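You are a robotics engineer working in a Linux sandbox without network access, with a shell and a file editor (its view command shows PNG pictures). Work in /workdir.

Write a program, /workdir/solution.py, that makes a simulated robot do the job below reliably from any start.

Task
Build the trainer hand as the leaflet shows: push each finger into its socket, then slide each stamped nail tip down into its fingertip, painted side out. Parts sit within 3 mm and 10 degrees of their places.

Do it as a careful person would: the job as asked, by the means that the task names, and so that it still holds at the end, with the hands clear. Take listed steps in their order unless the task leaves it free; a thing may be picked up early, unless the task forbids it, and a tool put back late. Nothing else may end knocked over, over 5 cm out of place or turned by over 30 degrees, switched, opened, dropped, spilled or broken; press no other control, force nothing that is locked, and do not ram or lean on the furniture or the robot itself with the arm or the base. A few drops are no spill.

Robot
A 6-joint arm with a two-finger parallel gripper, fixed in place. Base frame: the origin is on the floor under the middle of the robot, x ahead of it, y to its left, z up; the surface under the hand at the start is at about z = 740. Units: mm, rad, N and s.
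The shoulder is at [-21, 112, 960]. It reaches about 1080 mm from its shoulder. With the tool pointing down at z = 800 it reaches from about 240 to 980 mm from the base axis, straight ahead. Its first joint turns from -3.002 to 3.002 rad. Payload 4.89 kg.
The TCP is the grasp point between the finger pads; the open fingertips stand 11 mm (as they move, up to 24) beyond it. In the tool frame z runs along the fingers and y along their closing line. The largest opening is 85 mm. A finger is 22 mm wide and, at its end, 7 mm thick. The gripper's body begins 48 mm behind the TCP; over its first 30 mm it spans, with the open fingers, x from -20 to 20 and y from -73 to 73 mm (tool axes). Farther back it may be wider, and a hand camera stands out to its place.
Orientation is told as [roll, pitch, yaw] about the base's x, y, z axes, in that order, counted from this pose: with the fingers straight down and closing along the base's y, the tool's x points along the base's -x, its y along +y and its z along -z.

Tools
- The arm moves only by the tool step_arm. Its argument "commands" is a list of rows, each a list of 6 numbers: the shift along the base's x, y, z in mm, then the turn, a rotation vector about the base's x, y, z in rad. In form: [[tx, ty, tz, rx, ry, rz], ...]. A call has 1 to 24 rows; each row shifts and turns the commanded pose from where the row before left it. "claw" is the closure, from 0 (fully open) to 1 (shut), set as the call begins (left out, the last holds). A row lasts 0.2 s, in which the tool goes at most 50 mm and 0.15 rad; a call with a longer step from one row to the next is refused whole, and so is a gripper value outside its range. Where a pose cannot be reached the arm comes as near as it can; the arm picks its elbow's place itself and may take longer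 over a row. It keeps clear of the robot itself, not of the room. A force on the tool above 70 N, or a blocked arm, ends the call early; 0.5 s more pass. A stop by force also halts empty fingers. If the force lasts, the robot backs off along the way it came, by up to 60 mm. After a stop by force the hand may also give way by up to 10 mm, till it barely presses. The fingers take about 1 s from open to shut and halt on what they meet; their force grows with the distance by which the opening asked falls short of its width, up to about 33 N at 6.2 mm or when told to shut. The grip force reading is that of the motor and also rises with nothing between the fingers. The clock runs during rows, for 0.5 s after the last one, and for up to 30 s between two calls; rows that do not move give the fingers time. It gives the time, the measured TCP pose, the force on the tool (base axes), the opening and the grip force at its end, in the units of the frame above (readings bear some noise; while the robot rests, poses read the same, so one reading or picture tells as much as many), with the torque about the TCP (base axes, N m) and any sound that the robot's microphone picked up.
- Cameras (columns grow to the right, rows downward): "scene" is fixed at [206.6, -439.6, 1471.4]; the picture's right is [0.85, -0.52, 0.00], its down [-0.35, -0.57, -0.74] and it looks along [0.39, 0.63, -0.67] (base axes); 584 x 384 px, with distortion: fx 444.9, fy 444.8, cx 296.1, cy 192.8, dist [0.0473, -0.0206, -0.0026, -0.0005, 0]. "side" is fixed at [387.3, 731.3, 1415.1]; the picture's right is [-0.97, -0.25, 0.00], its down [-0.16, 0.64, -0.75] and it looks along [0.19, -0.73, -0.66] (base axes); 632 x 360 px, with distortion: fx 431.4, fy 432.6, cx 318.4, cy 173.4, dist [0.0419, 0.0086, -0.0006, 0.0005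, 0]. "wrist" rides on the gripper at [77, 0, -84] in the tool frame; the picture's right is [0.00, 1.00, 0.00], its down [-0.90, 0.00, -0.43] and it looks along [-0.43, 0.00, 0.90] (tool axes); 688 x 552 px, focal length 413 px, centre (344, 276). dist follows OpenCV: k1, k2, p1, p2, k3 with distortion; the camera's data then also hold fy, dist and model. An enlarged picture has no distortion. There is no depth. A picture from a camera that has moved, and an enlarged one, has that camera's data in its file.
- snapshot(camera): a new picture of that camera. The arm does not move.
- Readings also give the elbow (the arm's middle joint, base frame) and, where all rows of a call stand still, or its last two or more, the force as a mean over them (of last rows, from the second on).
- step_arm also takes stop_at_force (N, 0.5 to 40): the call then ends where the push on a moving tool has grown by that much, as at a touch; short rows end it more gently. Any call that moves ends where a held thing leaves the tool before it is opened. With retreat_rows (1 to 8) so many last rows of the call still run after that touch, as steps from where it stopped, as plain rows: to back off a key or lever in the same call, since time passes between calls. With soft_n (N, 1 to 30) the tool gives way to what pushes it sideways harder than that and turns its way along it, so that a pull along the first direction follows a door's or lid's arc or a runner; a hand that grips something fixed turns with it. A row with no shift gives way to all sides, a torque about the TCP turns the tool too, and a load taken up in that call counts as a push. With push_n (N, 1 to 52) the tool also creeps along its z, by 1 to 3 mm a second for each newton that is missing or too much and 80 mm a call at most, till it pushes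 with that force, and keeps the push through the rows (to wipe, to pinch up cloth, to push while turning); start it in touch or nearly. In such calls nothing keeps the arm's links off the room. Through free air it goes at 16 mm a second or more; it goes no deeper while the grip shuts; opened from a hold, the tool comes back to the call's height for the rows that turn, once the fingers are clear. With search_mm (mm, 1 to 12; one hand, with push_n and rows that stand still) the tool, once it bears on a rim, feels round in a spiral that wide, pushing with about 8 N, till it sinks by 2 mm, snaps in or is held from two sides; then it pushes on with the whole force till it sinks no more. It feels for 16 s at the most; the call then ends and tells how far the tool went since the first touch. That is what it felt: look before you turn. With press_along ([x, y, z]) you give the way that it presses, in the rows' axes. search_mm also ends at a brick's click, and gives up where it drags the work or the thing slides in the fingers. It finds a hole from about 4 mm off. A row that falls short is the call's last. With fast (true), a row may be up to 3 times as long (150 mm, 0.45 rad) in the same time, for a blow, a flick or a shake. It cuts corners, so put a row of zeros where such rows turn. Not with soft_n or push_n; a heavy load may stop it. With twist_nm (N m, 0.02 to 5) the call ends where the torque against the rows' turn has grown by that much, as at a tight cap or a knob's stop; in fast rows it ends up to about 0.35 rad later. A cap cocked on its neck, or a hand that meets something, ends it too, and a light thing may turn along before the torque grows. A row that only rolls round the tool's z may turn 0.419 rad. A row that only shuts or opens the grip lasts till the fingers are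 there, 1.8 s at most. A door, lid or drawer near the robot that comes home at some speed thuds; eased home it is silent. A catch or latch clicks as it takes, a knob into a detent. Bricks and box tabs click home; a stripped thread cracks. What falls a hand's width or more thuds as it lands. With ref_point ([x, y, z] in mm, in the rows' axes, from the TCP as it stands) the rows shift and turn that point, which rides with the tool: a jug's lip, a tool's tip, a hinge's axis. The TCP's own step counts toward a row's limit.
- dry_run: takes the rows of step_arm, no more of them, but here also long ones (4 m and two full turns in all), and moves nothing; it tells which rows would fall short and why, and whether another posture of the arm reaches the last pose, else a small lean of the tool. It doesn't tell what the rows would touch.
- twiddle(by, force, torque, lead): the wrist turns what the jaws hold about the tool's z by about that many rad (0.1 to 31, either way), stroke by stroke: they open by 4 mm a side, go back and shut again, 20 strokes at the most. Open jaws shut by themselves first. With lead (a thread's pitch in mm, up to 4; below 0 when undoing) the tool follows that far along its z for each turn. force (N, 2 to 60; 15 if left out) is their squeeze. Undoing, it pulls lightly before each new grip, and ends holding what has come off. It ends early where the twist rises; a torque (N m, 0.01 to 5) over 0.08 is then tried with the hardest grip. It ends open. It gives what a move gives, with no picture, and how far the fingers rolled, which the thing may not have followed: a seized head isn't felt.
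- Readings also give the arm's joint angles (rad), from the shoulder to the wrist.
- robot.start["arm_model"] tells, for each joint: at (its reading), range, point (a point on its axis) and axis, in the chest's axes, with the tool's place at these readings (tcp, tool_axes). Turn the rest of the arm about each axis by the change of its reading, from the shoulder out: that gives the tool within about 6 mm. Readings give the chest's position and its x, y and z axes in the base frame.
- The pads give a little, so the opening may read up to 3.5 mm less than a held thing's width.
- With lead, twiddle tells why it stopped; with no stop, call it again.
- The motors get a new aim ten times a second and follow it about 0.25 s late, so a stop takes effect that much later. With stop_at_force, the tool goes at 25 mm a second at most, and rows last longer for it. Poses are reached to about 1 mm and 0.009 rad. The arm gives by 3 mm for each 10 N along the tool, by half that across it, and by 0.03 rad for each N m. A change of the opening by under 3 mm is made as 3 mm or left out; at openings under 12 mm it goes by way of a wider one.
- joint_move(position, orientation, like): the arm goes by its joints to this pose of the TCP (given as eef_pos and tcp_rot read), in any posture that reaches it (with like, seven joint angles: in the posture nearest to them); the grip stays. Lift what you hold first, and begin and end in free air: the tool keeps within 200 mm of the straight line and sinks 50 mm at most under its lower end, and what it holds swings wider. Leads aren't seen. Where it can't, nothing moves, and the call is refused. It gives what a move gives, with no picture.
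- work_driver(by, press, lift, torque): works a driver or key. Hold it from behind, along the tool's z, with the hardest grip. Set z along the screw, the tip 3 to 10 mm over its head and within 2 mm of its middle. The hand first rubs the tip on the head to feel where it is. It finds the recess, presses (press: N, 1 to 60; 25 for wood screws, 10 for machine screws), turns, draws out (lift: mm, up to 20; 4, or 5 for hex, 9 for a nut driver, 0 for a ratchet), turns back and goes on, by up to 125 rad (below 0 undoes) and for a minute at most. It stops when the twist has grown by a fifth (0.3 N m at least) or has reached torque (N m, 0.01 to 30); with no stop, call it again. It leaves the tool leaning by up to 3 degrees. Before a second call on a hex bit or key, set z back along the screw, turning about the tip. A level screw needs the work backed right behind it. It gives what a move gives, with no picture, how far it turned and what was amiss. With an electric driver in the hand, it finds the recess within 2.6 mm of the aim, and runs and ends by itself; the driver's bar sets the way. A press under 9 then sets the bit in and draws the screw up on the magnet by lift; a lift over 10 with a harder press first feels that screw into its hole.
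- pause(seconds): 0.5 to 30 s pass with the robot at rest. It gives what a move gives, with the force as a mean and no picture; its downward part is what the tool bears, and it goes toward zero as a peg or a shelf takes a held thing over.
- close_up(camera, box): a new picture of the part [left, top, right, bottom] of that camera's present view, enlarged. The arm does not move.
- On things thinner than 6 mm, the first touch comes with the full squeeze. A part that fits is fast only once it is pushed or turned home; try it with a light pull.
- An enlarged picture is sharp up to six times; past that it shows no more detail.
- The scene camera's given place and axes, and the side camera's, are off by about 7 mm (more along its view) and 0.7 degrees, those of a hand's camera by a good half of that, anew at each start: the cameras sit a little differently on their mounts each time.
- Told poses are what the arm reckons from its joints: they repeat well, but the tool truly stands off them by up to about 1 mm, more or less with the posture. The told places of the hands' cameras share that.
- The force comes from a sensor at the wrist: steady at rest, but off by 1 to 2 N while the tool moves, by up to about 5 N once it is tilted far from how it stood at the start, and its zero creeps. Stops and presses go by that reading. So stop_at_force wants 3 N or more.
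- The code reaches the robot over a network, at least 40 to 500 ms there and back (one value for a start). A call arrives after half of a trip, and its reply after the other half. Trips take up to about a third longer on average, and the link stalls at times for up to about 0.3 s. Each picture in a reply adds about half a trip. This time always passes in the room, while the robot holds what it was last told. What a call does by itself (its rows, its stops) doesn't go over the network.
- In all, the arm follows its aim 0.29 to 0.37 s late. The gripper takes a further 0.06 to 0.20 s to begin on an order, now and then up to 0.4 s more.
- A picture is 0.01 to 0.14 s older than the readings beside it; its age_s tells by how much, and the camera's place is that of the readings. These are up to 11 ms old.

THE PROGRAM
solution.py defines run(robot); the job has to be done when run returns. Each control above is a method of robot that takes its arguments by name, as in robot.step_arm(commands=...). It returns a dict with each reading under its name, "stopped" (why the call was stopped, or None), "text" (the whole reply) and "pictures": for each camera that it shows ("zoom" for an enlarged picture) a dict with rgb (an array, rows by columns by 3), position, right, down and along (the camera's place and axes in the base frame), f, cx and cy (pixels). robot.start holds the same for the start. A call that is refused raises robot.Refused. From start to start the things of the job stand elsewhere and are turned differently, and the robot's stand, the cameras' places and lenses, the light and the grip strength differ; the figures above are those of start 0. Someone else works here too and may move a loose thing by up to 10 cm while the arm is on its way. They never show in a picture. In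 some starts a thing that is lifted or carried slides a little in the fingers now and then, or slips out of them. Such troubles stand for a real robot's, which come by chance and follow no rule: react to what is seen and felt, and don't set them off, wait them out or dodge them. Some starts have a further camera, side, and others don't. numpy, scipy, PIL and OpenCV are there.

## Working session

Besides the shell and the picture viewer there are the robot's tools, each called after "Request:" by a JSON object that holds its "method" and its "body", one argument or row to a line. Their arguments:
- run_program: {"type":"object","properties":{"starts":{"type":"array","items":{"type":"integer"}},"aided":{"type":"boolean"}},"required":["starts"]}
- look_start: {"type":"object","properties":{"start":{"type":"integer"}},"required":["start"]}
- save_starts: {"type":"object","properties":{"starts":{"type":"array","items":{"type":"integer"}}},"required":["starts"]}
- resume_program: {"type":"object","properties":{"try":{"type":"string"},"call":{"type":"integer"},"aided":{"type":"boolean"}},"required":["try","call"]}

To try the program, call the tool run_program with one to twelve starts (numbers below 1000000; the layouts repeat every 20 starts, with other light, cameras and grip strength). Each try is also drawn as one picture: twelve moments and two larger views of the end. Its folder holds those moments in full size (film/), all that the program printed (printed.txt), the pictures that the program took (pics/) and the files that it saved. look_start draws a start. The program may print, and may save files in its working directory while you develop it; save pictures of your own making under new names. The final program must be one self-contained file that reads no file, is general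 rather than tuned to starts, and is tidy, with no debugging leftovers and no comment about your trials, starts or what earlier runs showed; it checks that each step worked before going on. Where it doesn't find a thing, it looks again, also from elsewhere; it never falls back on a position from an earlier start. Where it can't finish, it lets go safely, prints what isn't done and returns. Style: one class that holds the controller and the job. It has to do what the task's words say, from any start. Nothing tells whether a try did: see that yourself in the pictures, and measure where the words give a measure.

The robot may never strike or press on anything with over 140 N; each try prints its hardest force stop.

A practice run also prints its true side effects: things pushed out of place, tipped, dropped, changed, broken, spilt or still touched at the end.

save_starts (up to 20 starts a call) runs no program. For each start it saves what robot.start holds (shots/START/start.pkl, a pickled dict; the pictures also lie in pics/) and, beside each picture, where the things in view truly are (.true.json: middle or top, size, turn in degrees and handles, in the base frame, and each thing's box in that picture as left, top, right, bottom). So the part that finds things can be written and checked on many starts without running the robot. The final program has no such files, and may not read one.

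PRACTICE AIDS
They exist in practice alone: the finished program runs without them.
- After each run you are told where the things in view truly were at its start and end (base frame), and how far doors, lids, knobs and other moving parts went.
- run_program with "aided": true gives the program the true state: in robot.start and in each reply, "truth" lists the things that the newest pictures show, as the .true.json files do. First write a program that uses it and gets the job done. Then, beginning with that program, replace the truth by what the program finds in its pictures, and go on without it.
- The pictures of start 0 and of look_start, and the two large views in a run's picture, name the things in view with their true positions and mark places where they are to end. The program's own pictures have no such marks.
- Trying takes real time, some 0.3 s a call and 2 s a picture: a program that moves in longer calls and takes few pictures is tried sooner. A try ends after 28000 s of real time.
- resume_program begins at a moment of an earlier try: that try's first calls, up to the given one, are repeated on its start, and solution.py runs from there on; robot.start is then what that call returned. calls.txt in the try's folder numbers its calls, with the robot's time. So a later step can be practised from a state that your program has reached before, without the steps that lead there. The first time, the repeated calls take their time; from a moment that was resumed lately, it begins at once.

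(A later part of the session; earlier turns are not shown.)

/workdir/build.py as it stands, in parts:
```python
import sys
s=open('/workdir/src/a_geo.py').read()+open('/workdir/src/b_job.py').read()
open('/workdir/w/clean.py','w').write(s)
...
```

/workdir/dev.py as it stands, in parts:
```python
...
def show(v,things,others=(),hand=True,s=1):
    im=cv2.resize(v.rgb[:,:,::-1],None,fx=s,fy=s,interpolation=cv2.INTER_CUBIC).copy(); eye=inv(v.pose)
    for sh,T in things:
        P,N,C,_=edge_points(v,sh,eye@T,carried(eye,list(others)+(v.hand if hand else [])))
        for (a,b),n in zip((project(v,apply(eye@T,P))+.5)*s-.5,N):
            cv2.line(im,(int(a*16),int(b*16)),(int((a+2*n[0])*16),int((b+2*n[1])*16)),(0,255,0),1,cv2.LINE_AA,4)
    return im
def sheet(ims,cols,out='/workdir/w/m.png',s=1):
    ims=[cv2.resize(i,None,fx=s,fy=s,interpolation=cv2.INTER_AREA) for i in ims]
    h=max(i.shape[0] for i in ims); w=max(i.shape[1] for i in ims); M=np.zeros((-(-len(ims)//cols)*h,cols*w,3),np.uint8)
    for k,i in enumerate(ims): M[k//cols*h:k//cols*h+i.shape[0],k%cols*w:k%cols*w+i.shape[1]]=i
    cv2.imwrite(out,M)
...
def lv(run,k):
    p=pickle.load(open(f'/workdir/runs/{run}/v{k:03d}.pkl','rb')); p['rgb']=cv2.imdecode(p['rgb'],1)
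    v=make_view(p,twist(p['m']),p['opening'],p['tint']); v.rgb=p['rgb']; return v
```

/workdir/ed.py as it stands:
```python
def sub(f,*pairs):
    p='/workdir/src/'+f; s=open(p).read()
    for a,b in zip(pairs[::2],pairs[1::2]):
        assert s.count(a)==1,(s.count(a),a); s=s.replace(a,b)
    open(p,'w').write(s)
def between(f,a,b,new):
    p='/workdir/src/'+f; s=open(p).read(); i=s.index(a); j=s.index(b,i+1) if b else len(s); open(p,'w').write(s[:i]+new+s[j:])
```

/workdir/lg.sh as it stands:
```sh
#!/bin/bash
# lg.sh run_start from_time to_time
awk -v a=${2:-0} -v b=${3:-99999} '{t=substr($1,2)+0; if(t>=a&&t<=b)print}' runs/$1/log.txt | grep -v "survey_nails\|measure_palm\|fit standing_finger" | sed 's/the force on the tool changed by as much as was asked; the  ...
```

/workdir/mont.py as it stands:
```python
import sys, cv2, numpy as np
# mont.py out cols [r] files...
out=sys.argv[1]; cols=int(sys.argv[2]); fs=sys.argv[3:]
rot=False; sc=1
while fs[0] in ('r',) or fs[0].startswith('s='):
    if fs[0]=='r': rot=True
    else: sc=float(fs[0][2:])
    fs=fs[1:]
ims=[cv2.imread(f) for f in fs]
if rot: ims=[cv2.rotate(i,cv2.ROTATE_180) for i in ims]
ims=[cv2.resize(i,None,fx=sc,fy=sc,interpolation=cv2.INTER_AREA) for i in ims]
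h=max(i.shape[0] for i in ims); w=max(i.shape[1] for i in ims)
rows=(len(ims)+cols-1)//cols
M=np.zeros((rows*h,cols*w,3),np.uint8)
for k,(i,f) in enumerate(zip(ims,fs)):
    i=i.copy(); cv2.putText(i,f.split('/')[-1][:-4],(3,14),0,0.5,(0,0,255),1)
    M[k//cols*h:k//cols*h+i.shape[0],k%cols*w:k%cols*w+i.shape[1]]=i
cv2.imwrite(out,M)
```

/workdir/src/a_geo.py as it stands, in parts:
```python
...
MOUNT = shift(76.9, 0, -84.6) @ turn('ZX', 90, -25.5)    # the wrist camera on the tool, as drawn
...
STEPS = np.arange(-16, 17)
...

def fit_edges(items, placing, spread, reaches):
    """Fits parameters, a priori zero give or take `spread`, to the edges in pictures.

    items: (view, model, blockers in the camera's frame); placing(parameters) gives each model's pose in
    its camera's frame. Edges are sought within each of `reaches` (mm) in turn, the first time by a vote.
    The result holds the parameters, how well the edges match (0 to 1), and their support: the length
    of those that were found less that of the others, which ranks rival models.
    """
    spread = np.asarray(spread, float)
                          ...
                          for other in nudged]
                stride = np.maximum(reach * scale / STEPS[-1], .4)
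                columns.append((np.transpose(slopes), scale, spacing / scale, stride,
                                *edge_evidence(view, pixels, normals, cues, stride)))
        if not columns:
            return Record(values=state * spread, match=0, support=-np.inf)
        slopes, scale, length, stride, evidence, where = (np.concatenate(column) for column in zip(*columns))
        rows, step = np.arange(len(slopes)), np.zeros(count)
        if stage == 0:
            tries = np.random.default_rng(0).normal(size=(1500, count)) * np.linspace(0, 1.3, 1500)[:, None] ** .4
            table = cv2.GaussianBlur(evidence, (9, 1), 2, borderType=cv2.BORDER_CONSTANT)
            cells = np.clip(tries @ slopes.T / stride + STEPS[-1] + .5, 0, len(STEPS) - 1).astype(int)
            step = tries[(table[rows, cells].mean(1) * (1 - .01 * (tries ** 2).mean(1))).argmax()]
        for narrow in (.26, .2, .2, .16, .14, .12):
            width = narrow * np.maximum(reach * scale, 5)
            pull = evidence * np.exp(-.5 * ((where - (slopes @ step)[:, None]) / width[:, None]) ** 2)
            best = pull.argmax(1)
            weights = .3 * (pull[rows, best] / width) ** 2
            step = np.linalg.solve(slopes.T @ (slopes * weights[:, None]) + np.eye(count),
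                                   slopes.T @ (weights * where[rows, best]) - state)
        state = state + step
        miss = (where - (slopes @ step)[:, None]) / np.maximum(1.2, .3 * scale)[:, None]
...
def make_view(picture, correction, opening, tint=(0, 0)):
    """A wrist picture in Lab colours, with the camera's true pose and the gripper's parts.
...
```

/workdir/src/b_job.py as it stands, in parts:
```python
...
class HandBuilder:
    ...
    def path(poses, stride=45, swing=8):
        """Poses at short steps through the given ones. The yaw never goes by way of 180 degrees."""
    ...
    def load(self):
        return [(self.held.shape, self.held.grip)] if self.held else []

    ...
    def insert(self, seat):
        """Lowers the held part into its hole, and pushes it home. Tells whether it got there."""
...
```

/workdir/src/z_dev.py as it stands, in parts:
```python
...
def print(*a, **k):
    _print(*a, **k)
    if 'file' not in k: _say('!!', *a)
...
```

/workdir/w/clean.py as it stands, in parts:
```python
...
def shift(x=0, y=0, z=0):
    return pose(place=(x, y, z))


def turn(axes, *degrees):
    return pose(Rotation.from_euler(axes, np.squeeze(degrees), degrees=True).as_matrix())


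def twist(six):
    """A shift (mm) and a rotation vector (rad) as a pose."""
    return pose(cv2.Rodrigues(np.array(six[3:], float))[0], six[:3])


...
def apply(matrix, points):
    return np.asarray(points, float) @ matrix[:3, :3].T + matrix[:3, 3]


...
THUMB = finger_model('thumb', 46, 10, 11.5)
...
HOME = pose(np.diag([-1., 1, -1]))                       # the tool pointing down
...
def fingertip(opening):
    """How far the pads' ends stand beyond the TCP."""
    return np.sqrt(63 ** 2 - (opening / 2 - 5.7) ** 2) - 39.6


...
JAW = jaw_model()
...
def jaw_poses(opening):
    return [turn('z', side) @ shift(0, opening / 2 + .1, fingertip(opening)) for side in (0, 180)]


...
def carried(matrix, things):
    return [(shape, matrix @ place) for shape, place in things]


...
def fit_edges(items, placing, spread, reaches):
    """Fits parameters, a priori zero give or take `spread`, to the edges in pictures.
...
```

```bash
cd /workdir && python mont.py w/m.png 3 s=0.8 runs/015_start20/o0{17,18,19,20,26,27}.jpg; ./lg.sh 015_start21 0 150 230 | grep -v "feel\|grasped"; grep "survey_nails" runs/015_start21/log.txt
```

```text
[4] picture 0 look [ 598.06   51.55 1153.58]
[4]    fit aim_camera  [0] [-2.55 -6.46  1.74  0.08 -0.02  0.1 ] 0.75 73
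[4]    fit find_board  [0] [ 0.3   0.02  1.59 -0.01] 0.65 598
[9] picture 1 look [638.75   7.71 963.69]
[17] picture 2 look [638.55  72.75 963.84]
[21] picture 3 look [ 585.45   35.23 1027.84]
[25]    fit aim_camera  [0, 1, 2, 3, 4] [ 0.07  0.09 -0.17  0.   -0.03  0.04  0.1   0.   -0.01 -0.45] 0.44 -361
[29] picture 5 look [ 512.18 -163.3   893.44]
[34] picture 6 look [550.48 233.04 968.39]
[36] picture 7 look [671.05 232.91 978.64]
[42] picture 8 look [757.25 309.4  912.04]
[44] picture 9 look [759.3  396.48 911.39]
[44]    fit lying_finger thumb [8, 9] [-0.18 -0.14  0.02  0.24  0.12 -9.7 ] 0.66 74
[44] survey [645.27  33.09 748.2 ] 0.4 [644.71  26.18 745.89] 4.0 [-2.48 -6.38  1.57  1.39 -0.97  2.4 ] [('blue s', [624.0, -78.0, 748.0], 0), ('blue s', [625.0, -162.0, 748.0], 0), ('medium', [625.0, 148.0, 749.0], 26), ('little'
[49] picture 10 take_upright [624.71 147.66 869.93]
[49]    fit take_upright medium finger [10] [ 0.25 -0.44  0.1  -1.13] 0.57 17
[60] picture 11 fit_part [641.68  64.72 970.03]
[60]    fit check_grip medium finger [11] [ 0.06 -0.12  0.02 -0.02 -0.26 -0.15] 0.5 5
[60]    fit check_grip medium finger [11] [ 0.92 -0.11 -0.77  0.   -0.76 -0.18] 0.5 5
[60]    fit sight_seat  [11] [ 0.89 -0.04  0.   -0.08] 0.21 -89
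[60] !! Setback: the palm is no longer where it was
[67] picture 12 look [ 622.58   32.76 1153.5 ]
[67]    fit find_board  [12] [0.13 0.07 1.82 0.  ] 0.68 685
[72] picture 13 look [643.96   4.71 961.19]
[80] picture 14 look [643.36  69.   961.67]
[85] picture 15 look [ 591.01   39.42 1025.32]
[85] survey [645.25  32.6  748.3 ] 0.38 [645.34  26.96 748.24] 0.4 [-2.48 -6.38  1.57  1.39 -0.97  2.4 ] [('blue s', [622.0, -78.0, 748.0], 0), ('blue s', [622.0, -162.0, 748.0], 0), ('little', [622.0, 190.0, 749.0], 9), ('medium'
[90] picture 16 fit_part [645.32  65.9  973.86]
[90]    fit check_grip medium finger [16] [ 0.02 -0.07  0.03 -0.08 -0.06 -0.22] 0.51 7
[90]    fit check_grip medium finger [16] [ 0.45 -0.07 -0.33 -0.07 -0.3  -0.21] 0.5 6
[90]    fit sight_seat  [16] [ 0.5   0.38 -0.14  0.02] 0.69 94
[104] insert True [645.55  65.68 832.1 ] [-0.33 -0.61  0.17]
[108] picture 17 fit_part [645.73  65.61 956.74]
[108]    fit fit_part medium finger [17] [ 0.21  0.04  0.47 -0.13 -0.03] 0.36 -14
[112] picture 18 look [ 593.14   39.42 1028.43]
[112] == DONE index medium finger
[118] picture 19 take_lying [695.37 305.19 813.62]
[118]    fit take_lying thumb [19] [ 1.07  0.2  -0.79  0.17  0.17 -0.86] 0.57 22
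[145] picture 20 look [556.25 231.54 905.75]
[148] picture 21 look [478.47 319.13 911.24]
[148]    fit lying_finger thumb [20, 21] [-0.03 -0.01 -0.    0.01  0.12  0.54] 0.55 39
[29]    fit survey_nails blue swirl nail tip [5] [-0.01  0.22 -0.    0.1 ] 0.38 -3
[29]    fit survey_nails blue swirl nail tip [5] [-0.   -0.01 -0.   -0.12] 0.24 -9
[29]    fit survey_nails blue swirl nail tip [5] [ 0.01 -0.75 -0.    0.09] 0.38 -3
[29]    fit survey_nails blue swirl nail tip [5] [-0.02 -0.74  0.02 -0.32] 0.2 -11
[29]    fit survey_nails blue swirl nail tip [5] [ 0.02  0.16 -0.    0.13] 0.11 -11
[273]    fit survey_nails blue swirl nail tip [35] [-0.07  0.54 -0.   -0.57] 0.3 -7
[273]    fit survey_nails blue swirl nail tip [35] [-0.01  0.2   0.   -0.11] 0.23 -10
[273]    fit survey_nails blue swirl nail tip [35] [ 0.01 -0.02 -0.    0.13] 0.37 -3
[273]    fit survey_nails blue swirl nail tip [35] [-0.04 -0.38 -0.02 -0.2 ] 0.28 -7
[273]    fit survey_nails blue swirl nail tip [35] [-0.1  -0.9  -0.   -0.78] 0.32 -4
```

View /workdir/w/m.png

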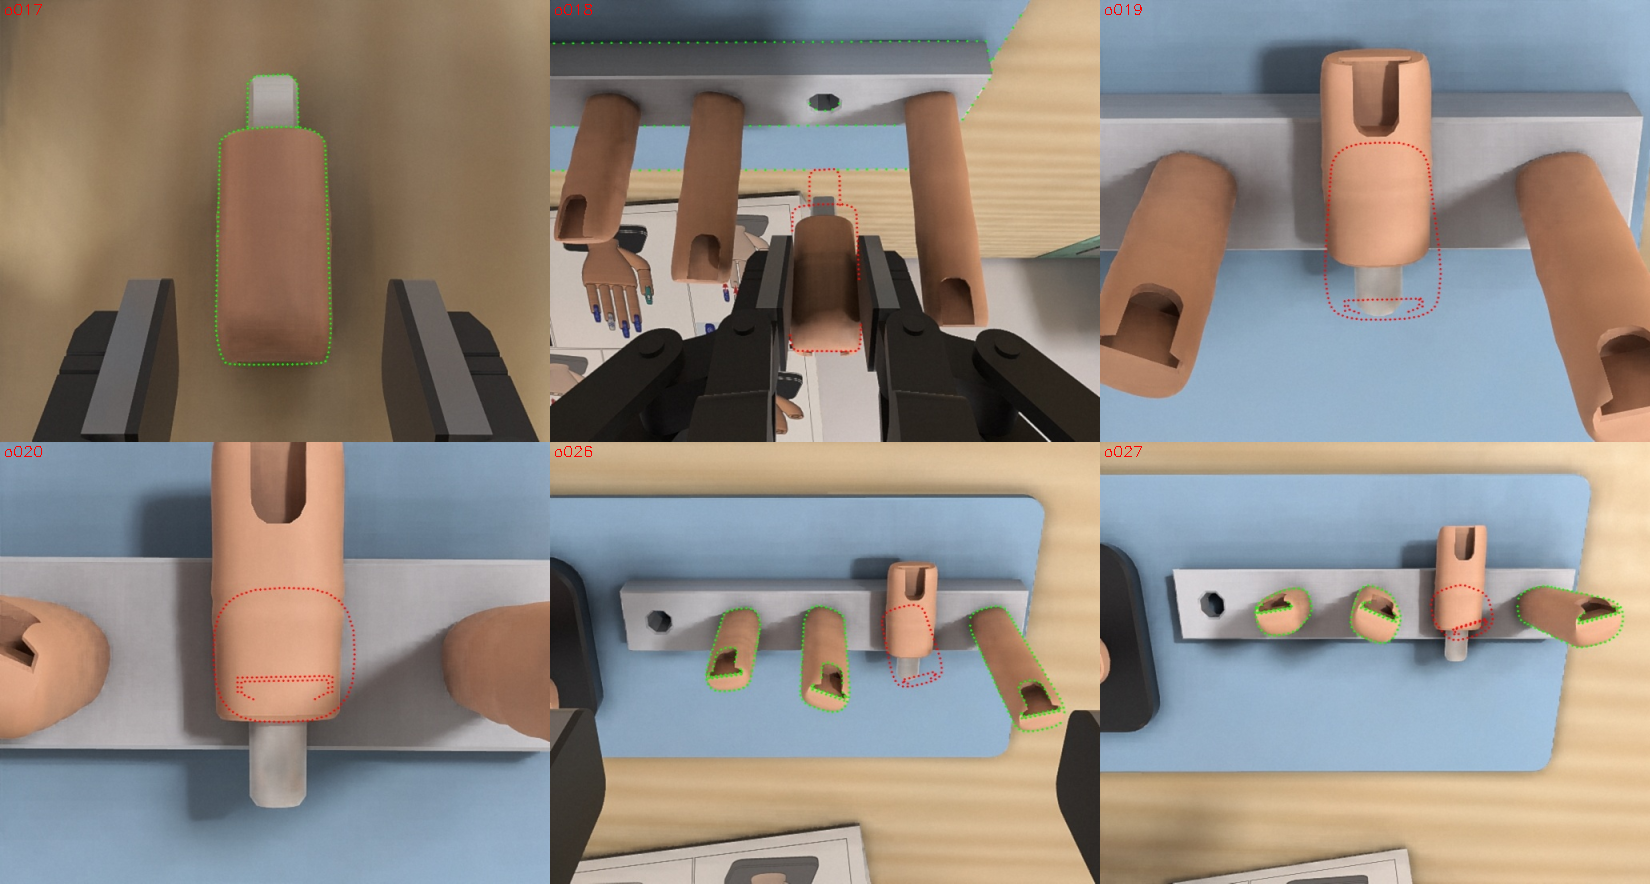

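```bash
cd /workdir && cat > w/t2.py <<'E'
import sys; sys.path.insert(0,'/workdir')
from dev import *
v0=lv('015_start20',17); v=lv('015_start20',18)
# nominal grip
axis=np.eye(4); part=turn('YZ',90,180)@shift(z=-(62+16)/2)
for roll in (0,180):
  part=turn('YZ',90,roll)@shift(z=-(62+16)/2)
  tool=shift(-5)@turn('ZY',0,45)@HOME@shift(0,0,3-fingertip(23))
  low=min(apply(tool @ jaw, JAW.solids[0].corners)[:, 2].min() for jaw in jaw_poses(23)); tool=shift(z=-8-low)@tool
  grip=inv(tool)@part
  pads=shift(z=fingertip(22.8)-8); eye=inv(v.pose)@v.tool; item=[(v,THUMB,carried(inv(v.pose),v.hand))]
  res=[]
  for a in range(-60,61,10):
    g=pads@turn('y',a)@inv(pads)@grip
    f=fit_edges(item,lambda x:[eye@pads@twist(x)@inv(pads)@g],(3,.1,4,.003,.1,.01),(12,4,1.5,.6))
    res.append((f.support,a,f.values*[1,1,1,57,57,57],f.match,pads@twist(f.values)@inv(pads)@g))
  res.sort(key=lambda r:-r[0])
  for r in res[:4]: print(roll,r[:4])
  if roll==0: sheet([show(v,[(THUMB,v.tool@res[0][4])],s=2)[300:1000,400:1000],show(v,[(THUMB,v.tool@grip)],s=2)[300:1000,400:1000]],2)
E
python w/t2.py; sed -n 55,72p runs/015_start20/calls.txt | cut -c1-200; ./lg.sh 015_start25 100 135 200;  ./lg.sh 015_start25 440 520 200 | grep -A22 "DONE little"
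```

```text
0 (np.float64(-13.348608645350627), -20, array([-3.96, -0.01,  4.3 ,  0.02, -1.05, -0.14]), np.float64(0.38461912554827987))
0 (np.float64(-28.805946936290663), -40, array([ 1.35,  0.02,  0.89, -0.02,  4.17, -0.04]), np.float64(0.2916613149414643))
0 (np.float64(-29.328853915699998), 20, array([-4.85, -0.03,  3.18,  0.01, -3.04, -0.17]), np.float64(0.3153158751872736))
0 (np.float64(-29.416222861546405), -30, array([-0.7 ,  0.04,  1.41, -0.02,  1.38, -0.07]), np.float64(0.29682586886734363))
180 (np.float64(28.39983898889807), -30, array([-4.73, -0.01,  7.09,  0.04,  6.19, -0.13]), np.float64(0.606715647792844))
180 (np.float64(9.685807485001957), -40, array([-3.31, -0.04,  5.64,  0.07, 12.64, -0.21]), np.float64(0.5048409062486193))
180 (np.float64(-12.109237311939207), -50, array([ 2.11, -0.02,  1.98,  0.03,  9.2 ,  0.03]), np.float64(0.35731013651542615))
180 (np.float64(-15.996637086633452), 10, array([-3.38,  0.  ,  0.28,  0.01,  4.23, -0.08]), np.float64(0.3595622138137079))
55 98.5 s step_arm
56 99.5 s step_arm
57 100.9 s step_arm
58 105.0 s step_arm
59 105.2 s close_up
60 107.3 s step_arm
61 107.4 s close_up
62 108.2 s dry_run
63 112.8 s step_arm
64 112.9 s close_up
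65 114.4 s step_arm
66 117.4 s step_arm
67 118.7 s step_arm
68 119.7 s step_arm
69 121.1 s step_arm
70 126.5 s step_arm
71 126.7 s close_up
72 128.2 s step_arm
[100]    feel 5 None [495.76 279.97 772.57] [-0.2, 0.1, 0.0] 22.9 foot [495.88 240.86 757.4 ]
[108] picture 15 look [557.51 279.97 913.68]
[110] picture 16 look [483.03 369.5  919.74]
[110]    fit lying_finger thumb [15, 16] [-0.33  0.12 -0.06 -0.36 -0.29  7.15] 0.7 91
[116] picture 17 take_lying [496.   317.14 801.01]
[116]    fit take_lying thumb [17] [ 0.1  -0.55  0.2  -0.04  0.41  0.16] 0.34 -19
[116] !! Setback: the thumb is no longer where it was
[124] picture 18 look [ 622.08   79.76 1161.97]
[124]    fit find_board  [18] [ 0.01  0.05  2.11 -0.04] 0.7 734
[129] picture 19 look [645.97  51.8  969.94]
[495] == DONE little little finger
[498] picture 86 take_upright [622.47 -31.78 825.52]
[498]    fit take_upright blue swirl nail tip [86] [-0.56 -0.61 -0.07 -0.48  0.3 ] 0.74 8
[502]    feel 8 None [622.56 -31.83 801.77] [-1.1, 0.2, 0.5] 14.3 foot 
[504] grasped blue swirl nail tip 2.8 3.1 [-0.3  -0.08 -0.62]
[509] picture 87 fit_part [640.22 112.44 997.35]
[509]    fit check_grip blue swirl nail tip [87] [-0.26  0.04 -0.17 -0.04 -0.07  0.11] 0.4 -1
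[509]    fit check_grip blue swirl nail tip [87] [-0.93 -0.02  0.43  0.03 -5.17 -0.03] 0.47 0
[509]    fit sight_seat medium finger [87] [-0.06  0.35  0.04  0.19] 0.67 20
[517]    feel 6 stopped in row 8: F [640.06 113.07 971.97] [-0.5, 0.0, 1.1] 2.8 foot [640.   112.33 925.64]
```

View /workdir/w/m.png

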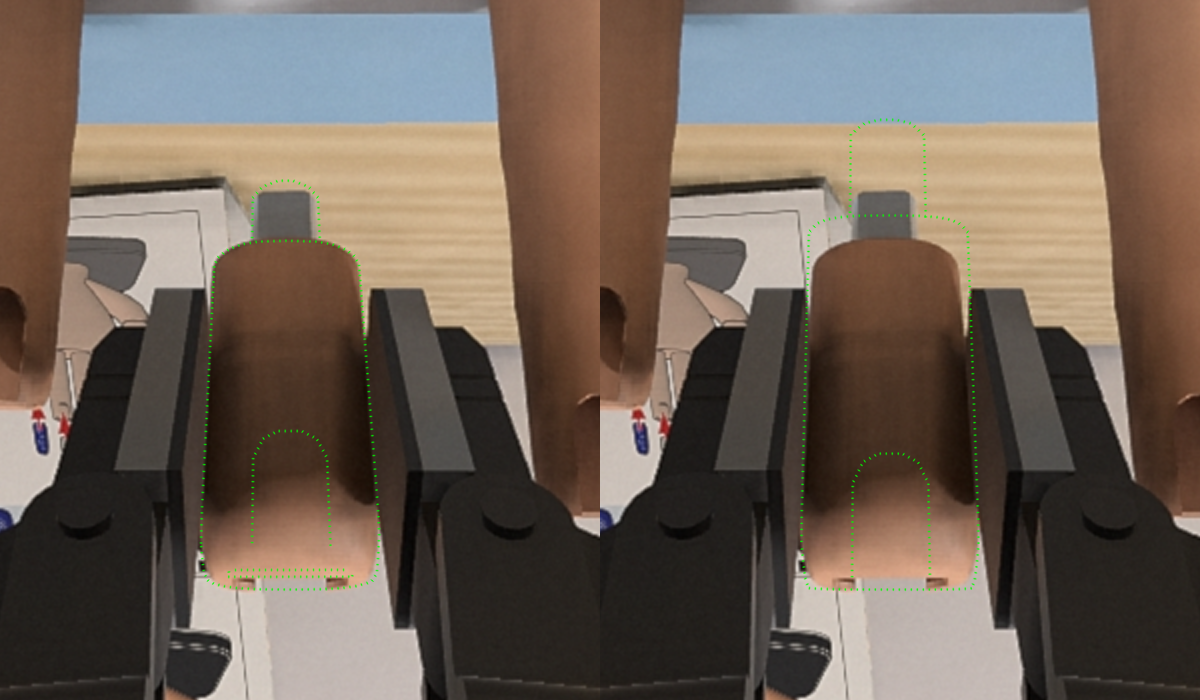

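```bash
cd /workdir && for s in 21 25 27 29; do echo == $s; head -24 runs/015_start$s/log.txt | grep -v "survey_nails\|picture" | cut -c1-170;  grep -m1 "survey \[" runs/015_start$s/log.txt | cut -c1-130; done; for s in 20 22 24 28 30 31; do grep "aim_camera" runs/015_start$s/log.txt | tail -1 | cut -c1-150; grep -m1 "survey \[" runs/015_start$s/log.txt | cut -c1-130; done; python mont.py w/m.png 4 s=0.62 runs/015_start21/o00{0,1,3,4}.jpg runs/015_start25/o00{0,1,3,4}.jpg runs/015_start27/o00{1,2,4,5}.jpg
```

```text
== 21
[4]    fit aim_camera  [0] [-2.55 -6.46  1.74  0.08 -0.02  0.1 ] 0.75 73
[4]    fit find_board  [0] [ 0.3   0.02  1.59 -0.01] 0.65 598
[21]    fit measure_palm  [1, 2, 3] [ 3.78 -4.2  -2.05 -2.6 ] 0.24 -490
[25]    fit aim_camera  [0, 1, 2, 3, 4] [ 0.07  0.09 -0.17  0.   -0.03  0.04  0.1   0.   -0.01 -0.45] 0.44 -361
[25]    fit measure_palm  [0, 1, 2, 3] [ 2.09 -0.38  0.59  0.01] 0.53 55
[36]    fit standing_finger medium finger [6, 7] [ 0.01 -0.04  0.06 -0.1 ] 0.61 55
[36]    fit standing_finger little finger [6, 7] [-0.05  0.    0.14 -0.06] 0.56 33
[36]    fit standing_finger medium finger [6, 7] [-0.   -0.02  0.04  0.03] 0.57 38
[36]    fit standing_finger long finger [6, 7] [-0.02 -0.02  0.04 -0.12] 0.62 69
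[44] survey [645.27  33.09 748.2 ] 0.4 [644.71  26.18 745.89] 4.0 [-2.48 -6.38  1.57  1.39 -0.97  2.4 ] [('blue s', [624.0, -78.0,
== 25
[4]    fit aim_camera  [0] [-1.14  4.85  3.3  -0.05 -0.15  0.16] 0.52 9
[4]    fit find_board  [0] [ 0.24  0.04  1.62 -0.02] 0.67 645
[22]    fit measure_palm  [1, 2, 3] [ 0.88 -1.11  0.53  0.08] 0.49 136
[25]    fit aim_camera  [0, 1, 2, 3, 4] [ 0.45 -0.53  0.25 -0.25 -0.17  0.1  -0.07 -0.16  1.02 -0.18] 0.63 605
[25]    fit measure_palm  [0, 1, 2, 3] [ 1.75 -0.97 -0.32 -0.13] 0.72 1192
[35]    fit standing_finger medium finger [6, 7] [-0.    0.    0.03  0.01] 0.71 87
[35]    fit standing_finger little finger [6, 7] [-0.02  0.    0.07  0.16] 0.66 61
[35]    fit standing_finger medium finger [6, 7] [-0.01 -0.    0.05  0.07] 0.7 77
[35]    fit standing_finger long finger [6, 7] [-0.03 -0.01  0.08 -0.19] 0.69 89
[43] survey [645.21  79.63 756.02] -0.03 [645.27  73.94 756.28] 0.0 [-0.69  4.32  3.56 -5.14 -5.48  4.52] [('blue s', [623.0, -31.
== 27
[5]    fit aim_camera  [0] [ 1.87  0.84  2.33 -0.17 -0.18 -0.04] 0.52 11
[7]    fit aim_camera  [1] [ 0.14  0.41 -1.13 -0.1  -0.11 -0.05] 0.49 3
[7]    fit find_board  [1] [ 0.5  -0.09  1.66 -0.07] 0.65 608
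[23]    fit measure_palm  [2, 3, 4] [ 1.53 -0.8  -1.63  0.07] 0.43 -38
[26]    fit aim_camera  [1, 2, 3, 4, 5] [ 0.18 -0.93  1.25 -0.29 -0.12 -0.06  0.15 -0.11  1.56 -0.05] 0.63 654
[26]    fit measure_palm  [1, 2, 3, 4] [ 2.23 -1.42 -0.87  0.02] 0.72 1206
[35]    fit standing_finger medium finger [7, 8] [-0.    0.    0.02 -0.  ] 0.71 91
[35]    fit standing_finger little finger [7, 8] [ 0.01 -0.01  0.   -0.31] 0.67 64
[35]    fit standing_finger medium finger [7, 8] [0.   0.   0.   0.01] 0.71 80
[35]    fit standing_finger long finger [7, 8] [-0.01  0.    0.02  0.17] 0.71 94
[42] survey [744.15  79.65 756.08] 0.03 [744.24  74.67 756.55] 0.06 [ 2.19  0.32  2.45 -9.79 -7.2  -2.42] [('blue s', [722.0, -31.
== 29
[4]    fit aim_camera  [0] [2.49 0.97 5.49 0.17 0.12 0.15] 0.75 72
[6]    fit aim_camera  [1] [ 0.04  0.12 -0.04  0.07 -0.01  0.01] 0.75 71
[6]    fit find_board  [1] [ 0.02  0.12  2.14 -0.06] 0.68 696
[22]    fit measure_palm  [2, 3, 4] [-0.26  0.44  2.18  0.06] 0.57 278
[25]    fit aim_camera  [1, 2, 3, 4, 5] [-0.06 -0.06  0.07 -0.06  0.06  0.07 -0.18  0.14  0.6  -0.03] 0.72 679
[25]    fit measure_palm  [1, 2, 3, 4] [ 0.6   1.09  0.22 -0.03] 0.73 1285
[34]    fit standing_finger medium finger [7, 8] [ 0.   -0.   -0.01  0.24] 0.7 86
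[34]    fit standing_finger little finger [7, 8] [-0.01  0.01  0.05  0.23] 0.66 62
[34]    fit standing_finger medium finger [7, 8] [-0.01  0.    0.02  0.1 ] 0.7 77
[34]    fit standing_finger long finger [7, 8] [ 0.01 -0.   -0.01  0.14] 0.71 93
[41] survey [645.42 -19.65 748.32] -0.01 [645.4  -24.42 748.31] -0.01 [2.48 1.03 5.51 3.23 2.86 3.99] [('blue s', [624.0, -131.0, 
[24]    fit aim_camera  [0, 1, 2, 3, 4] [-0.1   0.14 -0.23  0.09  0.03  0.04 -0.    0.02 -0.49 -0.03] 0.72 728
[41] survey [594.9   79.01 748.06] -0.13 [594.89  74.1  748.19] -0.1 [-2.22  1.62  3.18  5.51 -1.28 -0.63] [('blue s', [573.0, -32
[29]    fit aim_camera  [1, 2, 3, 4, 5] [ 0.09 -0.12 -0.05 -0.06  0.01  0.03 -0.07  0.09  0.35 -0.01] 0.72 710
[49] survey [595.65 130.94 748.14] 0.05 [595.46 125.65 748.11] 0.03 [ 1.08 -2.26 -3.14  1.67  0.5   3.58] [('blue s', [574.0, 20.0
[27]    fit aim_camera  [0, 1, 2, 3, 4] [ 0.68  0.09 -0.07  0.03 -0.19  0.22 -0.06  0.02 -0.24 -0.31] 0.72 748
[46] survey [593.88  29.93 748.2 ] -0.08 [594.04  25.23 748.36] -0.06 [ 2.4  -2.28 -7.67  2.35 -2.87  3.74] [('blue s', [572.0, -8
[27]    fit aim_camera  [1, 2, 3, 4, 5] [-0.1   0.01 -0.02 -0.01  0.05 -0.01  0.01  0.06  0.27 -0.  ] 0.75 779
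[43] survey [744.92 -19.66 747.39] 0.07 [745.13 -24.35 747.61] 0.1 [ 3.06  2.42 -1.01  4.24 -2.52 -3.02] [('blue s', [723.0, -131.
[25]    fit aim_camera  [0, 1, 2, 3, 4] [-0.31  0.02  0.06 -0.01  0.13 -0.09 -0.01 -0.    0.2   0.12] 0.75 761
[44] survey [595.88  79.43 748.16] 0.14 [595.87  74.86 748.23] 0.13 [-0.85  0.97  3.79  1.76  7.21  4.02] [('blue s', [574.0, -32.
[30]    fit aim_camera  [3, 4, 5, 6, 7] [ 0.12  0.04  0.05  0.   -0.02  0.06 -0.03  0.01  0.09 -0.09] 0.77 849
[46] survey [545.4  130.87 747.89] -0.06 [545.42 125.99 748.3 ] -0.07 [-0.72  1.73  0.71 -0.01  0.45  3.13] [('blue s', [523.0, 20
```

View /workdir/w/m.png

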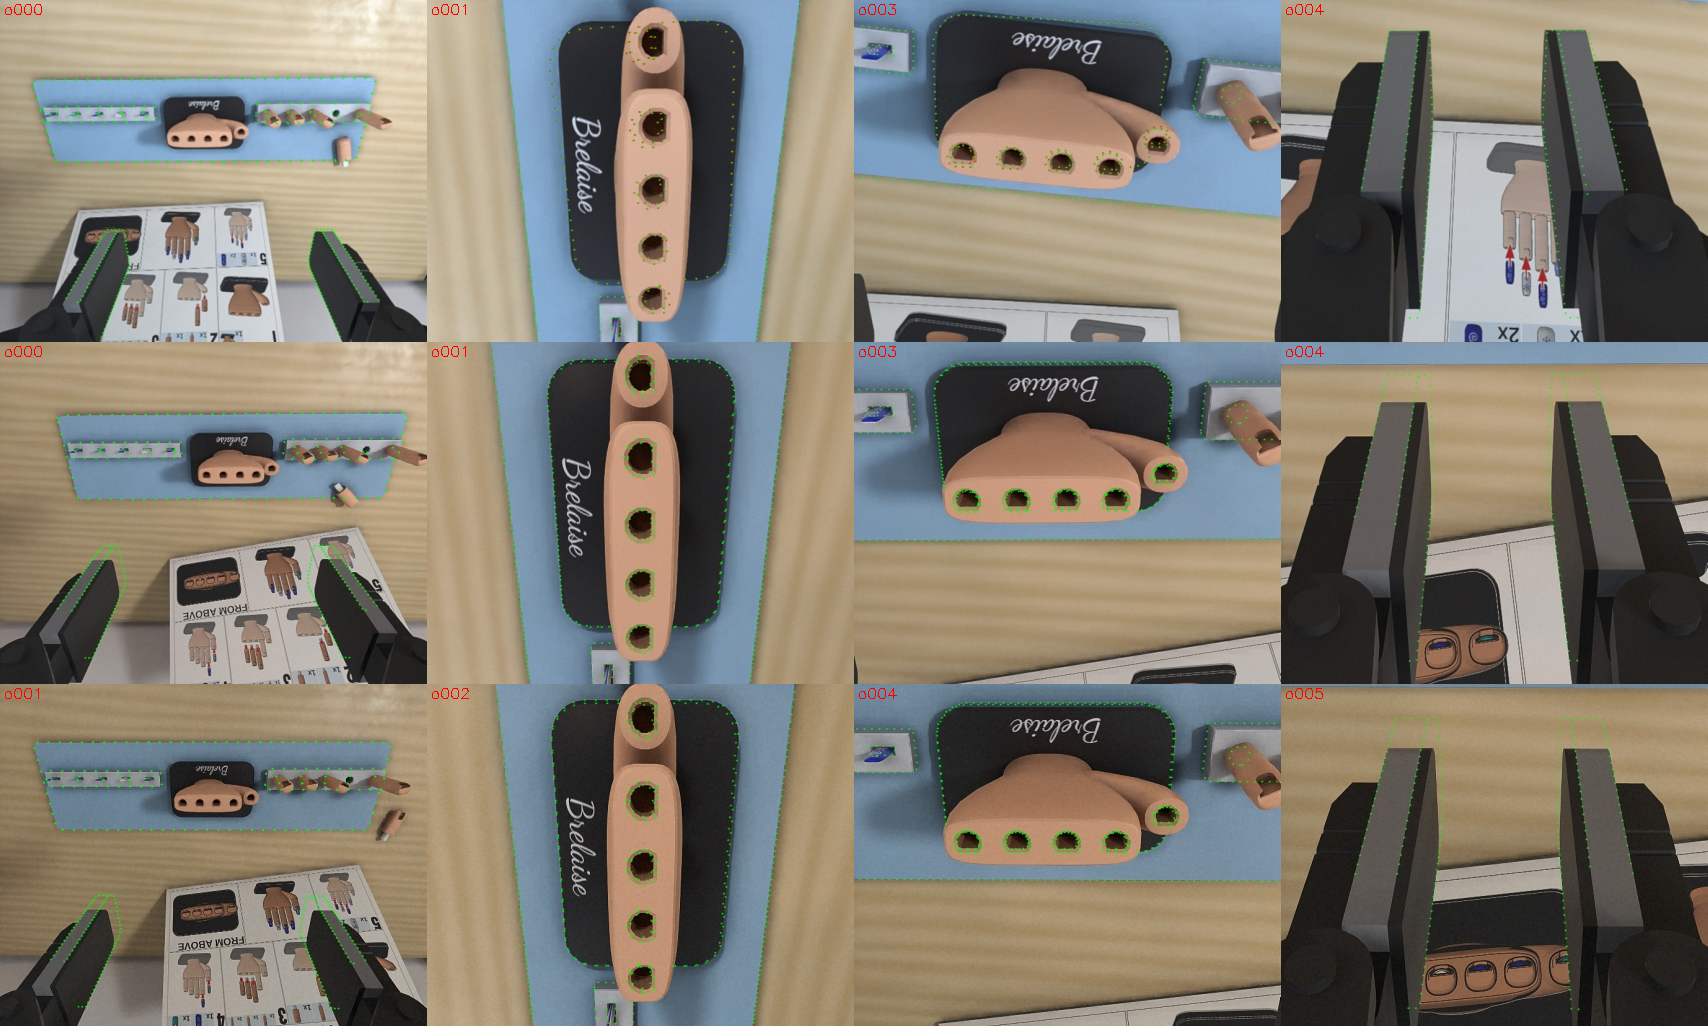

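```bash
cd /workdir && python - <<'E'
from ed import *
between('a_geo.py',"        if stage == 0:\n","        for narrow in","""        if stage == 0:
            step = vote(evidence, slopes / stride[:, None])
""")
sub('a_geo.py',"def fit_edges(items",'''def vote(evidence, slopes):
    """The parameters that bring most edge points onto evidence, by a random search from several seeds."""
    table = cv2.GaussianBlur(evidence, (9, 1), 1.6, borderType=cv2.BORDER_CONSTANT)
    table[:, [0, -1]] = 0
    random, rows, count = np.random.default_rng(0), np.arange(len(slopes)), slopes.shape[1]

    def worth(tries):
        cells = np.clip(tries @ slopes.T + STEPS[-1] + .5, 0, len(STEPS) - 1).astype(int)
        return table[rows, cells].mean(-1) * (1 - .01 * (tries ** 2).mean(-1))

    tries = random.normal(size=(1000, count)) * np.linspace(0, 2, 1000)[:, None] ** .5
    seeds = tries[np.argsort(-worth(tries))[:12]]
    for scatter in (1, .6, .3, .15):
        tries = seeds[:, None] + random.normal(size=(12, 40, count)) * np.linspace(0, scatter, 40)[:, None]
        seeds = tries[np.arange(12), worth(tries).argmax(1)]
    return seeds[worth(seeds).argmax()]


def fit_edges(items''')
E
cat > w/t3.py <<'E'
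import sys; sys.path.insert(0,'/workdir')
from dev import *
import glob,os
views=[]
for n in range(20):
    s=pickle.load(open(f'/workdir/shots/{n}/start.pkl','rb')); views.append((f's{n}',make_view(s['pictures']['wrist'],np.eye(4),s['opening'])))
for r in sorted(glob.glob('/workdir/runs/01[45]_*')): views.append((r[-7:],lv(os.path.basename(r),0)))
for name,v in views:
    out=[]
    for dz in (0,-6,6):
        c0=inv(MOUNT)@shift(z=dz)@MOUNT
        jaws=jaw_poses(v.opening); t=time.time()
        f=fit_edges([(v,JAW,[])]*2,lambda x:[inv(MOUNT@c0@twist(x))@j for j in jaws],[3.5]*3+[.005]*3,(11,4,1.5,.8))
        out.append((round(float(f.match),2),(MOUNT@c0@twist(f.values))[:3,3]-MOUNT[:3,3]))
    print(name,*[f'{m} {p}' for m,p in out],round(time.time()-t,2))
E
python w/t3.py
```

```text
s0 0.67 [ 1.49 -0.05 -2.08] 0.68 [ 1.43 -0.02 -2.14] 0.65 [ 1.53 -0.18 -0.78] 0.03
s1 0.72 [-2.62  0.35  5.95] 0.43 [-2.46  0.43 -4.97] 0.72 [-2.6   0.36  5.99] 0.03
s2 0.49 [-1.82 -1.29 -2.  ] 0.44 [-1.89 -1.42 -8.23] 0.72 [-1.69 -0.81  8.95] 0.03
s3 0.74 [-1.44  2.   -3.68] 0.75 [-1.46  2.17 -4.61] 0.6 [-1.41  2.18 -0.62] 0.03
s4 0.72 [ 2.17 -0.01  1.98] 0.72 [ 2.16 -0.01  1.95] 0.68 [ 2.18 -0.06  3.37] 0.03
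s5 0.72 [ 8.25  1.87 -1.83] 0.72 [ 8.21  1.86 -1.95] 0.7 [ 8.28  1.93 -0.85] 0.03
s6 0.73 [ 3.18 -0.54 -7.03] 0.77 [ 3.15 -0.51 -8.46] 0.49 [ 3.2  -0.49  2.56] 0.03
s7 0.79 [ 0.34 -1.99 -0.98] 0.79 [ 0.31 -2.   -1.01] 0.79 [ 0.37 -1.99 -0.95] 0.03
s8 0.65 [ 0.93 -0.3  -1.48] 0.66 [ 0.88 -0.28 -1.53] 0.63 [ 1.02 -0.08 -0.7 ] 0.03
s9 0.82 [-6.08 -2.26  2.46] 0.82 [-6.1  -2.27  2.43] 0.82 [-6.06 -2.26  2.48] 0.03
s10 0.74 [-2.89  1.72  0.53] 0.74 [-2.93  1.71  0.48] 0.74 [-2.85  1.73  0.58] 0.03
s11 0.69 [-1.05 -2.01  1.73] 0.69 [-1.07 -2.    1.66] 0.67 [-1.04 -2.16  3.04] 0.03
s12 0.71 [-0.96  3.87 -0.34] 0.71 [-1.01  3.89 -0.4 ] 0.66 [-0.88  3.91  1.32] 0.03
s13 0.63 [-5.47  0.29  6.02] 0.41 [-5.32 -0.05 -4.38] 0.65 [-5.56 -0.05  6.45] 0.03
s14 0.7 [1.75 5.84 1.82] 0.72 [1.74 5.77 0.57] 0.7 [1.81 5.77 2.11] 0.03
s15 0.79 [-0.03  5.77 -0.92] 0.79 [-0.06  5.75 -0.97] 0.79 [-0.01  5.79 -0.89] 0.03
s16 0.76 [-2.09  0.28  6.76] 0.5 [-2.17  0.51 -3.33] 0.75 [-2.07  0.28  6.78] 0.03
s17 0.73 [-0.64  2.71  0.39] 0.73 [-0.66  2.71  0.36] 0.7 [-0.61  2.95  1.34] 0.03
s18 0.72 [-1.97 -0.19  0.6 ] 0.72 [-2.02 -0.19  0.53] 0.72 [-1.91 -0.19  0.68] 0.03
s19 0.8 [ 1.26  2.   -5.95] 0.8 [ 1.23  1.99 -5.98] 0.7 [ 1.23  2.17 -4.18] 0.04
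_start3 0.77 [-1.39  2.31 -4.55] 0.77 [-1.42  2.31 -4.59] 0.72 [-1.37  2.34 -3.03] 0.03
_start6 0.75 [ 3.1  -0.61 -7.15] 0.78 [ 3.09 -0.51 -8.42] 0.52 [ 3.19 -0.46  1.01] 0.03
start20 0.74 [-2.81 -2.14  2.44] 0.58 [-2.72 -2.12 -1.77] 0.74 [-2.79 -2.12  2.49] 0.03
start21 0.75 [ 5.11 -2.59  4.38] 0.5 [ 5.05 -2.56 -5.99] 0.75 [ 5.16 -2.58  4.44] 0.03
start22 0.76 [ 3.34  0.93 -1.75] 0.76 [ 3.29  0.91 -1.84] 0.75 [ 3.37  0.94 -1.48] 0.03
start24 0.79 [ 5.4   1.74 -5.85] 0.79 [ 5.34  1.75 -5.93] 0.74 [ 5.48  1.7  -4.3 ] 0.03
start25 0.77 [-5.79 -1.01  9.39] 0.37 [-5.8  -1.33 -7.08] 0.77 [-5.77 -1.    9.41] 0.03
start27 0.77 [-1.58  1.98 10.23] 0.37 [-1.88  1.57 -9.05] 0.77 [-1.55  1.99 10.27] 0.03
start28 0.77 [-1.63  3.01 -1.82] 0.77 [-1.66  3.01 -1.86] 0.73 [-1.61  3.28 -0.89] 0.03
start29 0.75 [-3.24  2.51  4.54] 0.49 [-3.05  2.57 -5.66] 0.75 [-3.21  2.52  4.57] 0.03
start30 0.78 [-2.46 -0.54  2.96] 0.75 [-2.48 -0.62  2.76] 0.78 [-2.44 -0.54  2.99] 0.03
start31 0.8 [-1.82 -0.84 -0.11] 0.8 [-1.84 -0.84 -0.14] 0.8 [-1.79 -0.82 -0.08] 0.03
```

```bash
cd /workdir && for s in 21 25 27 29; do echo == $s; grep -n "" runs/015_start$s/log.txt | grep -B14 -A1 -m1 "palm is not to be seen\|does not look as" | cut -c1-190; done
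```

```text
== 21
160:[407] picture 48 fit_part [639.58  65.08 988.44]
161:[407]    fit check_grip blue swirl nail tip [48] [-0.24  0.04 -0.17 -0.08 -0.12  0.04] 0.55 2
162:[407]    fit check_grip blue swirl nail tip [48] [ 0.02 -0.   -2.06  0.01 -0.33  0.21] 0.8 6
163:[407]    fit sight_seat medium finger [48] [ 0.66  1.32 -0.08 -0.07] 0.45 0
164:[417]    feel 6 stopped in row 15: the force on the tool changed by as much as was asked; the commanded pose now lies on the row's line, as far along as the tool got [640.5   66.01 948.1
165:[419]    feel 8 stopped in row 8: the force on the tool changed by as much as was asked; the commanded pose now lies on the row's line, as far along as the tool got [640.6   65.91 948.11
166:[422]    feel 12 stopped in row 11: the force on the tool changed by as much as was asked; the commanded pose now lies on the row's line, as far along as the tool got [641.    65.91 948.
167:[422] insert True [640.47  65.59 902.8 ] [0.35 0.26 2.28]
168:[426] picture 49 fit_part [640.19  64.89 974.48]
169:[426]    fit fit_part blue swirl nail tip [49] [-0.41  0.    0.33 -0.97 -1.47] 0.79 12
170:[426] == DONE index blue swirl nail tip
171:[426] !! Setback: no teal penguin nail tip is to be seen
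172:[433] picture 50 look [ 622.75   33.37 1152.71]
173:[433]    fit find_board  [50] [ 0.19 -0.02  1.83 -0.01] 0.74 846
174:[433] !! Setback: the palm is not to be seen
175:[437] picture 51 look [ 620.14   32.55 1153.74]
== 25
243:[498]    fit take_upright blue swirl nail tip [86] [-0.56 -0.61 -0.07 -0.48  0.3 ] 0.74 8
244:[502]    feel 8 None [622.56 -31.83 801.77] [-1.1, 0.2, 0.5] 14.3 foot 
245:[504] grasped blue swirl nail tip 2.8 3.1 [-0.3  -0.08 -0.62]
246:[509] picture 87 fit_part [640.22 112.44 997.35]
247:[509]    fit check_grip blue swirl nail tip [87] [-0.26  0.04 -0.17 -0.04 -0.07  0.11] 0.4 -1
248:[509]    fit check_grip blue swirl nail tip [87] [-0.93 -0.02  0.43  0.03 -5.17 -0.03] 0.47 0
249:[509]    fit sight_seat medium finger [87] [-0.06  0.35  0.04  0.19] 0.67 20
250:[517]    feel 6 stopped in row 8: the force on the tool changed by as much as was asked; the commanded pose now lies on the row's line, as far along as the tool got [640.06 113.07 971.97
251:[522]    feel 6 stopped in row 7: the force on the tool changed by as much as was asked; the commanded pose now lies on the row's line, as far along as the tool got [640.36 113.27 971.97
252:[526]    feel 6 stopped in row 8: the force on the tool changed by as much as was asked; the commanded pose now lies on the row's line, as far along as the tool got [639.36 113.77 971.07
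253:[527] insert False [640.06 112.26 911.6 ] [-0.46  0.67 17.23]
254:[527] !! Setback: the blue swirl nail tip does not go in
255:[533] picture 88 look [ 621.24   80.31 1161.58]
256:[533]    fit find_board  [88] [-0.02  0.16  1.98 -0.01] 0.76 896
257:[533] !! Setback: the palm is not to be seen
258:[536] picture 89 look [ 621.72   78.83 1161.61]
== 27
229:[436]    fit sight_seat  [82] [ 0.12 -0.23  0.07 -0.02] 0.74 119
230:[446]    feel 6 None [744.57  36.67 913.76] [-1.7, 1.1, 5.4] 16.5 foot [744.45  36.51 838.8 ]
231:[448]    feel 8 stopped in row 7: the force on the tool changed by as much as was asked; the commanded pose now lies on the row's line, as far along as the tool got [744.57  36.87 913.66
232:[448] insert True [744.27  36.03 840.78] [ 0.33  0.61 -2.08]
233:[451] picture 83 fit_part [744.32  36.67 948.33]
234:[451]    fit fit_part little finger [83] [-0.02 -0.08 -1.22  0.17 -0.2 ] 0.42 -5
235:[451] == DONE little little finger
236:[454] picture 84 take_upright [722.44 -31.6  825.21]
237:[454]    fit take_upright blue swirl nail tip [84] [-0.03 -0.2   0.01 -1.26  1.69] 0.78 13
238:[458]    feel 8 None [721.57 -31.03 801.56] [0.3, -0.8, 0.3] 14.5 foot 
239:[460] grasped blue swirl nail tip 2.6 3.1 [-0.54  0.18 -0.17]
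240:[463] !! Setback: the arm did not get there (stopped in row 7: the held thing left the tool; the commanded pose is now the measured one)
241:[468] picture 85 look [ 721.5    78.25 1161.53]
242:[468]    fit find_board  [85] [-0.12  0.07  1.96 -0.02] 0.74 859
243:[468] !! Setback: the palm is not to be seen
244:[472] picture 86 look [ 720.94   80.13 1161.56]
== 29
178:[390]    fit fit_part white snowflake nail tip [45] [-0.38 -0.03 -0.04 -1.5   4.14] 0.82 12
179:[390] == DONE ring white snowflake nail tip
180:[394] picture 46 take_upright [ 623.19 -298.81  817.68]
181:[394]    fit take_upright blue swirl nail tip [46] [-0.06 -0.64 -0.08 -1.41 -0.31] 0.82 14
182:[398]    feel 8 None [ 623.79 -299.36  793.25] [-0.6, 0.1, 0.4] 14.0 foot 
183:[400] grasped blue swirl nail tip 3.2 3.1 [ 0.08 -0.99  0.24]
184:[404] picture 47 fit_part [640.75 -63.29 974.  ]
185:[404] !! Setback: the blue swirl nail tip slipped out of the jaws
186:[410] picture 48 look [ 623.03  -19.84 1153.75]
187:[410]    fit find_board  [48] [-0.27  0.09  2.21  0.03] 0.76 904
188:[415] picture 49 look [635.47 -47.86 964.15]
189:[422] picture 50 look [636.12  16.49 964.12]
190:[426] picture 51 look [ 582.81  -24.09 1028.37]
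191:[426]    fit measure_palm  [49, 50, 51] [ 0.45  0.44  0.02 -0.44] 0.2 -781
192:[426] !! Setback: the palm does not look as it should
193:[430] picture 52 look [ 622.48  -19.64 1153.99]
```

```bash
cd /workdir && python mont.py w/m.png 3 s=0.9 runs/015_start21/o050.jpg runs/015_start25/o088.jpg runs/015_start27/o085.jpg runs/015_start29/o0{48,49,51}.jpg; tail -n +225 runs/015_start29/calls.txt | head -50 | tr '\n' ';'; ls runs/015_start29 runs/015_start29/film | grep -v "^[ov][0-9]"
```

```text
225 363.2 s step_arm;226 363.3 s close_up;227 364.7 s step_arm;228 366.6 s step_arm;229 368.1 s step_arm;230 369.0 s step_arm;231 370.2 s step_arm;232 373.4 s step_arm;233 373.4 s close_up;234 374.9 s step_arm;235 376.0 s step_arm;236 377.1 s step_arm;237 378.2 s step_arm;238 382.2 s step_arm;239 384.3 s step_arm;240 387.1 s step_arm;241 388.4 s step_arm;242 389.2 s step_arm;243 390.5 s step_arm;244 390.6 s close_up;245 394.3 s step_arm;246 394.4 s close_up;247 395.8 s step_arm;248 397.9 s step_arm;249 399.2 s step_arm;250 400.1 s step_arm;251 401.2 s step_arm;252 404.5 s step_arm;253 404.6 s close_up;254 406.6 s step_arm;255 410.3 s step_arm;256 410.4 s snapshot;257 415.4 s step_arm;258 415.5 s close_up;259 421.1 s step_arm;260 422.2 s step_arm;261 422.3 s close_up;262 425.9 s step_arm;263 426.0 s close_up;264 428.5 s step_arm;265 430.2 s step_arm;266 430.3 s snapshot;267 435.5 s step_arm;268 435.6 s close_up;269 441.2 s step_arm;270 442.5 s step_arm;271 442.6 s close_up;272 446.2 s step_arm;273 446.3 s close_up;274 448.9 s step_arm;runs/015_start29:
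calls.txt
film
film.png
log.txt
pics
printed.txt
solution.py

runs/015_start29/film:
00_0s.png
01_29s.png
02_52s.png
03_83s.png
04_105s.png
05_136s.png
06_169s.png
07_214s.png
08_265s.png
09_355s.png
10_446s.png
11_529s.png
```

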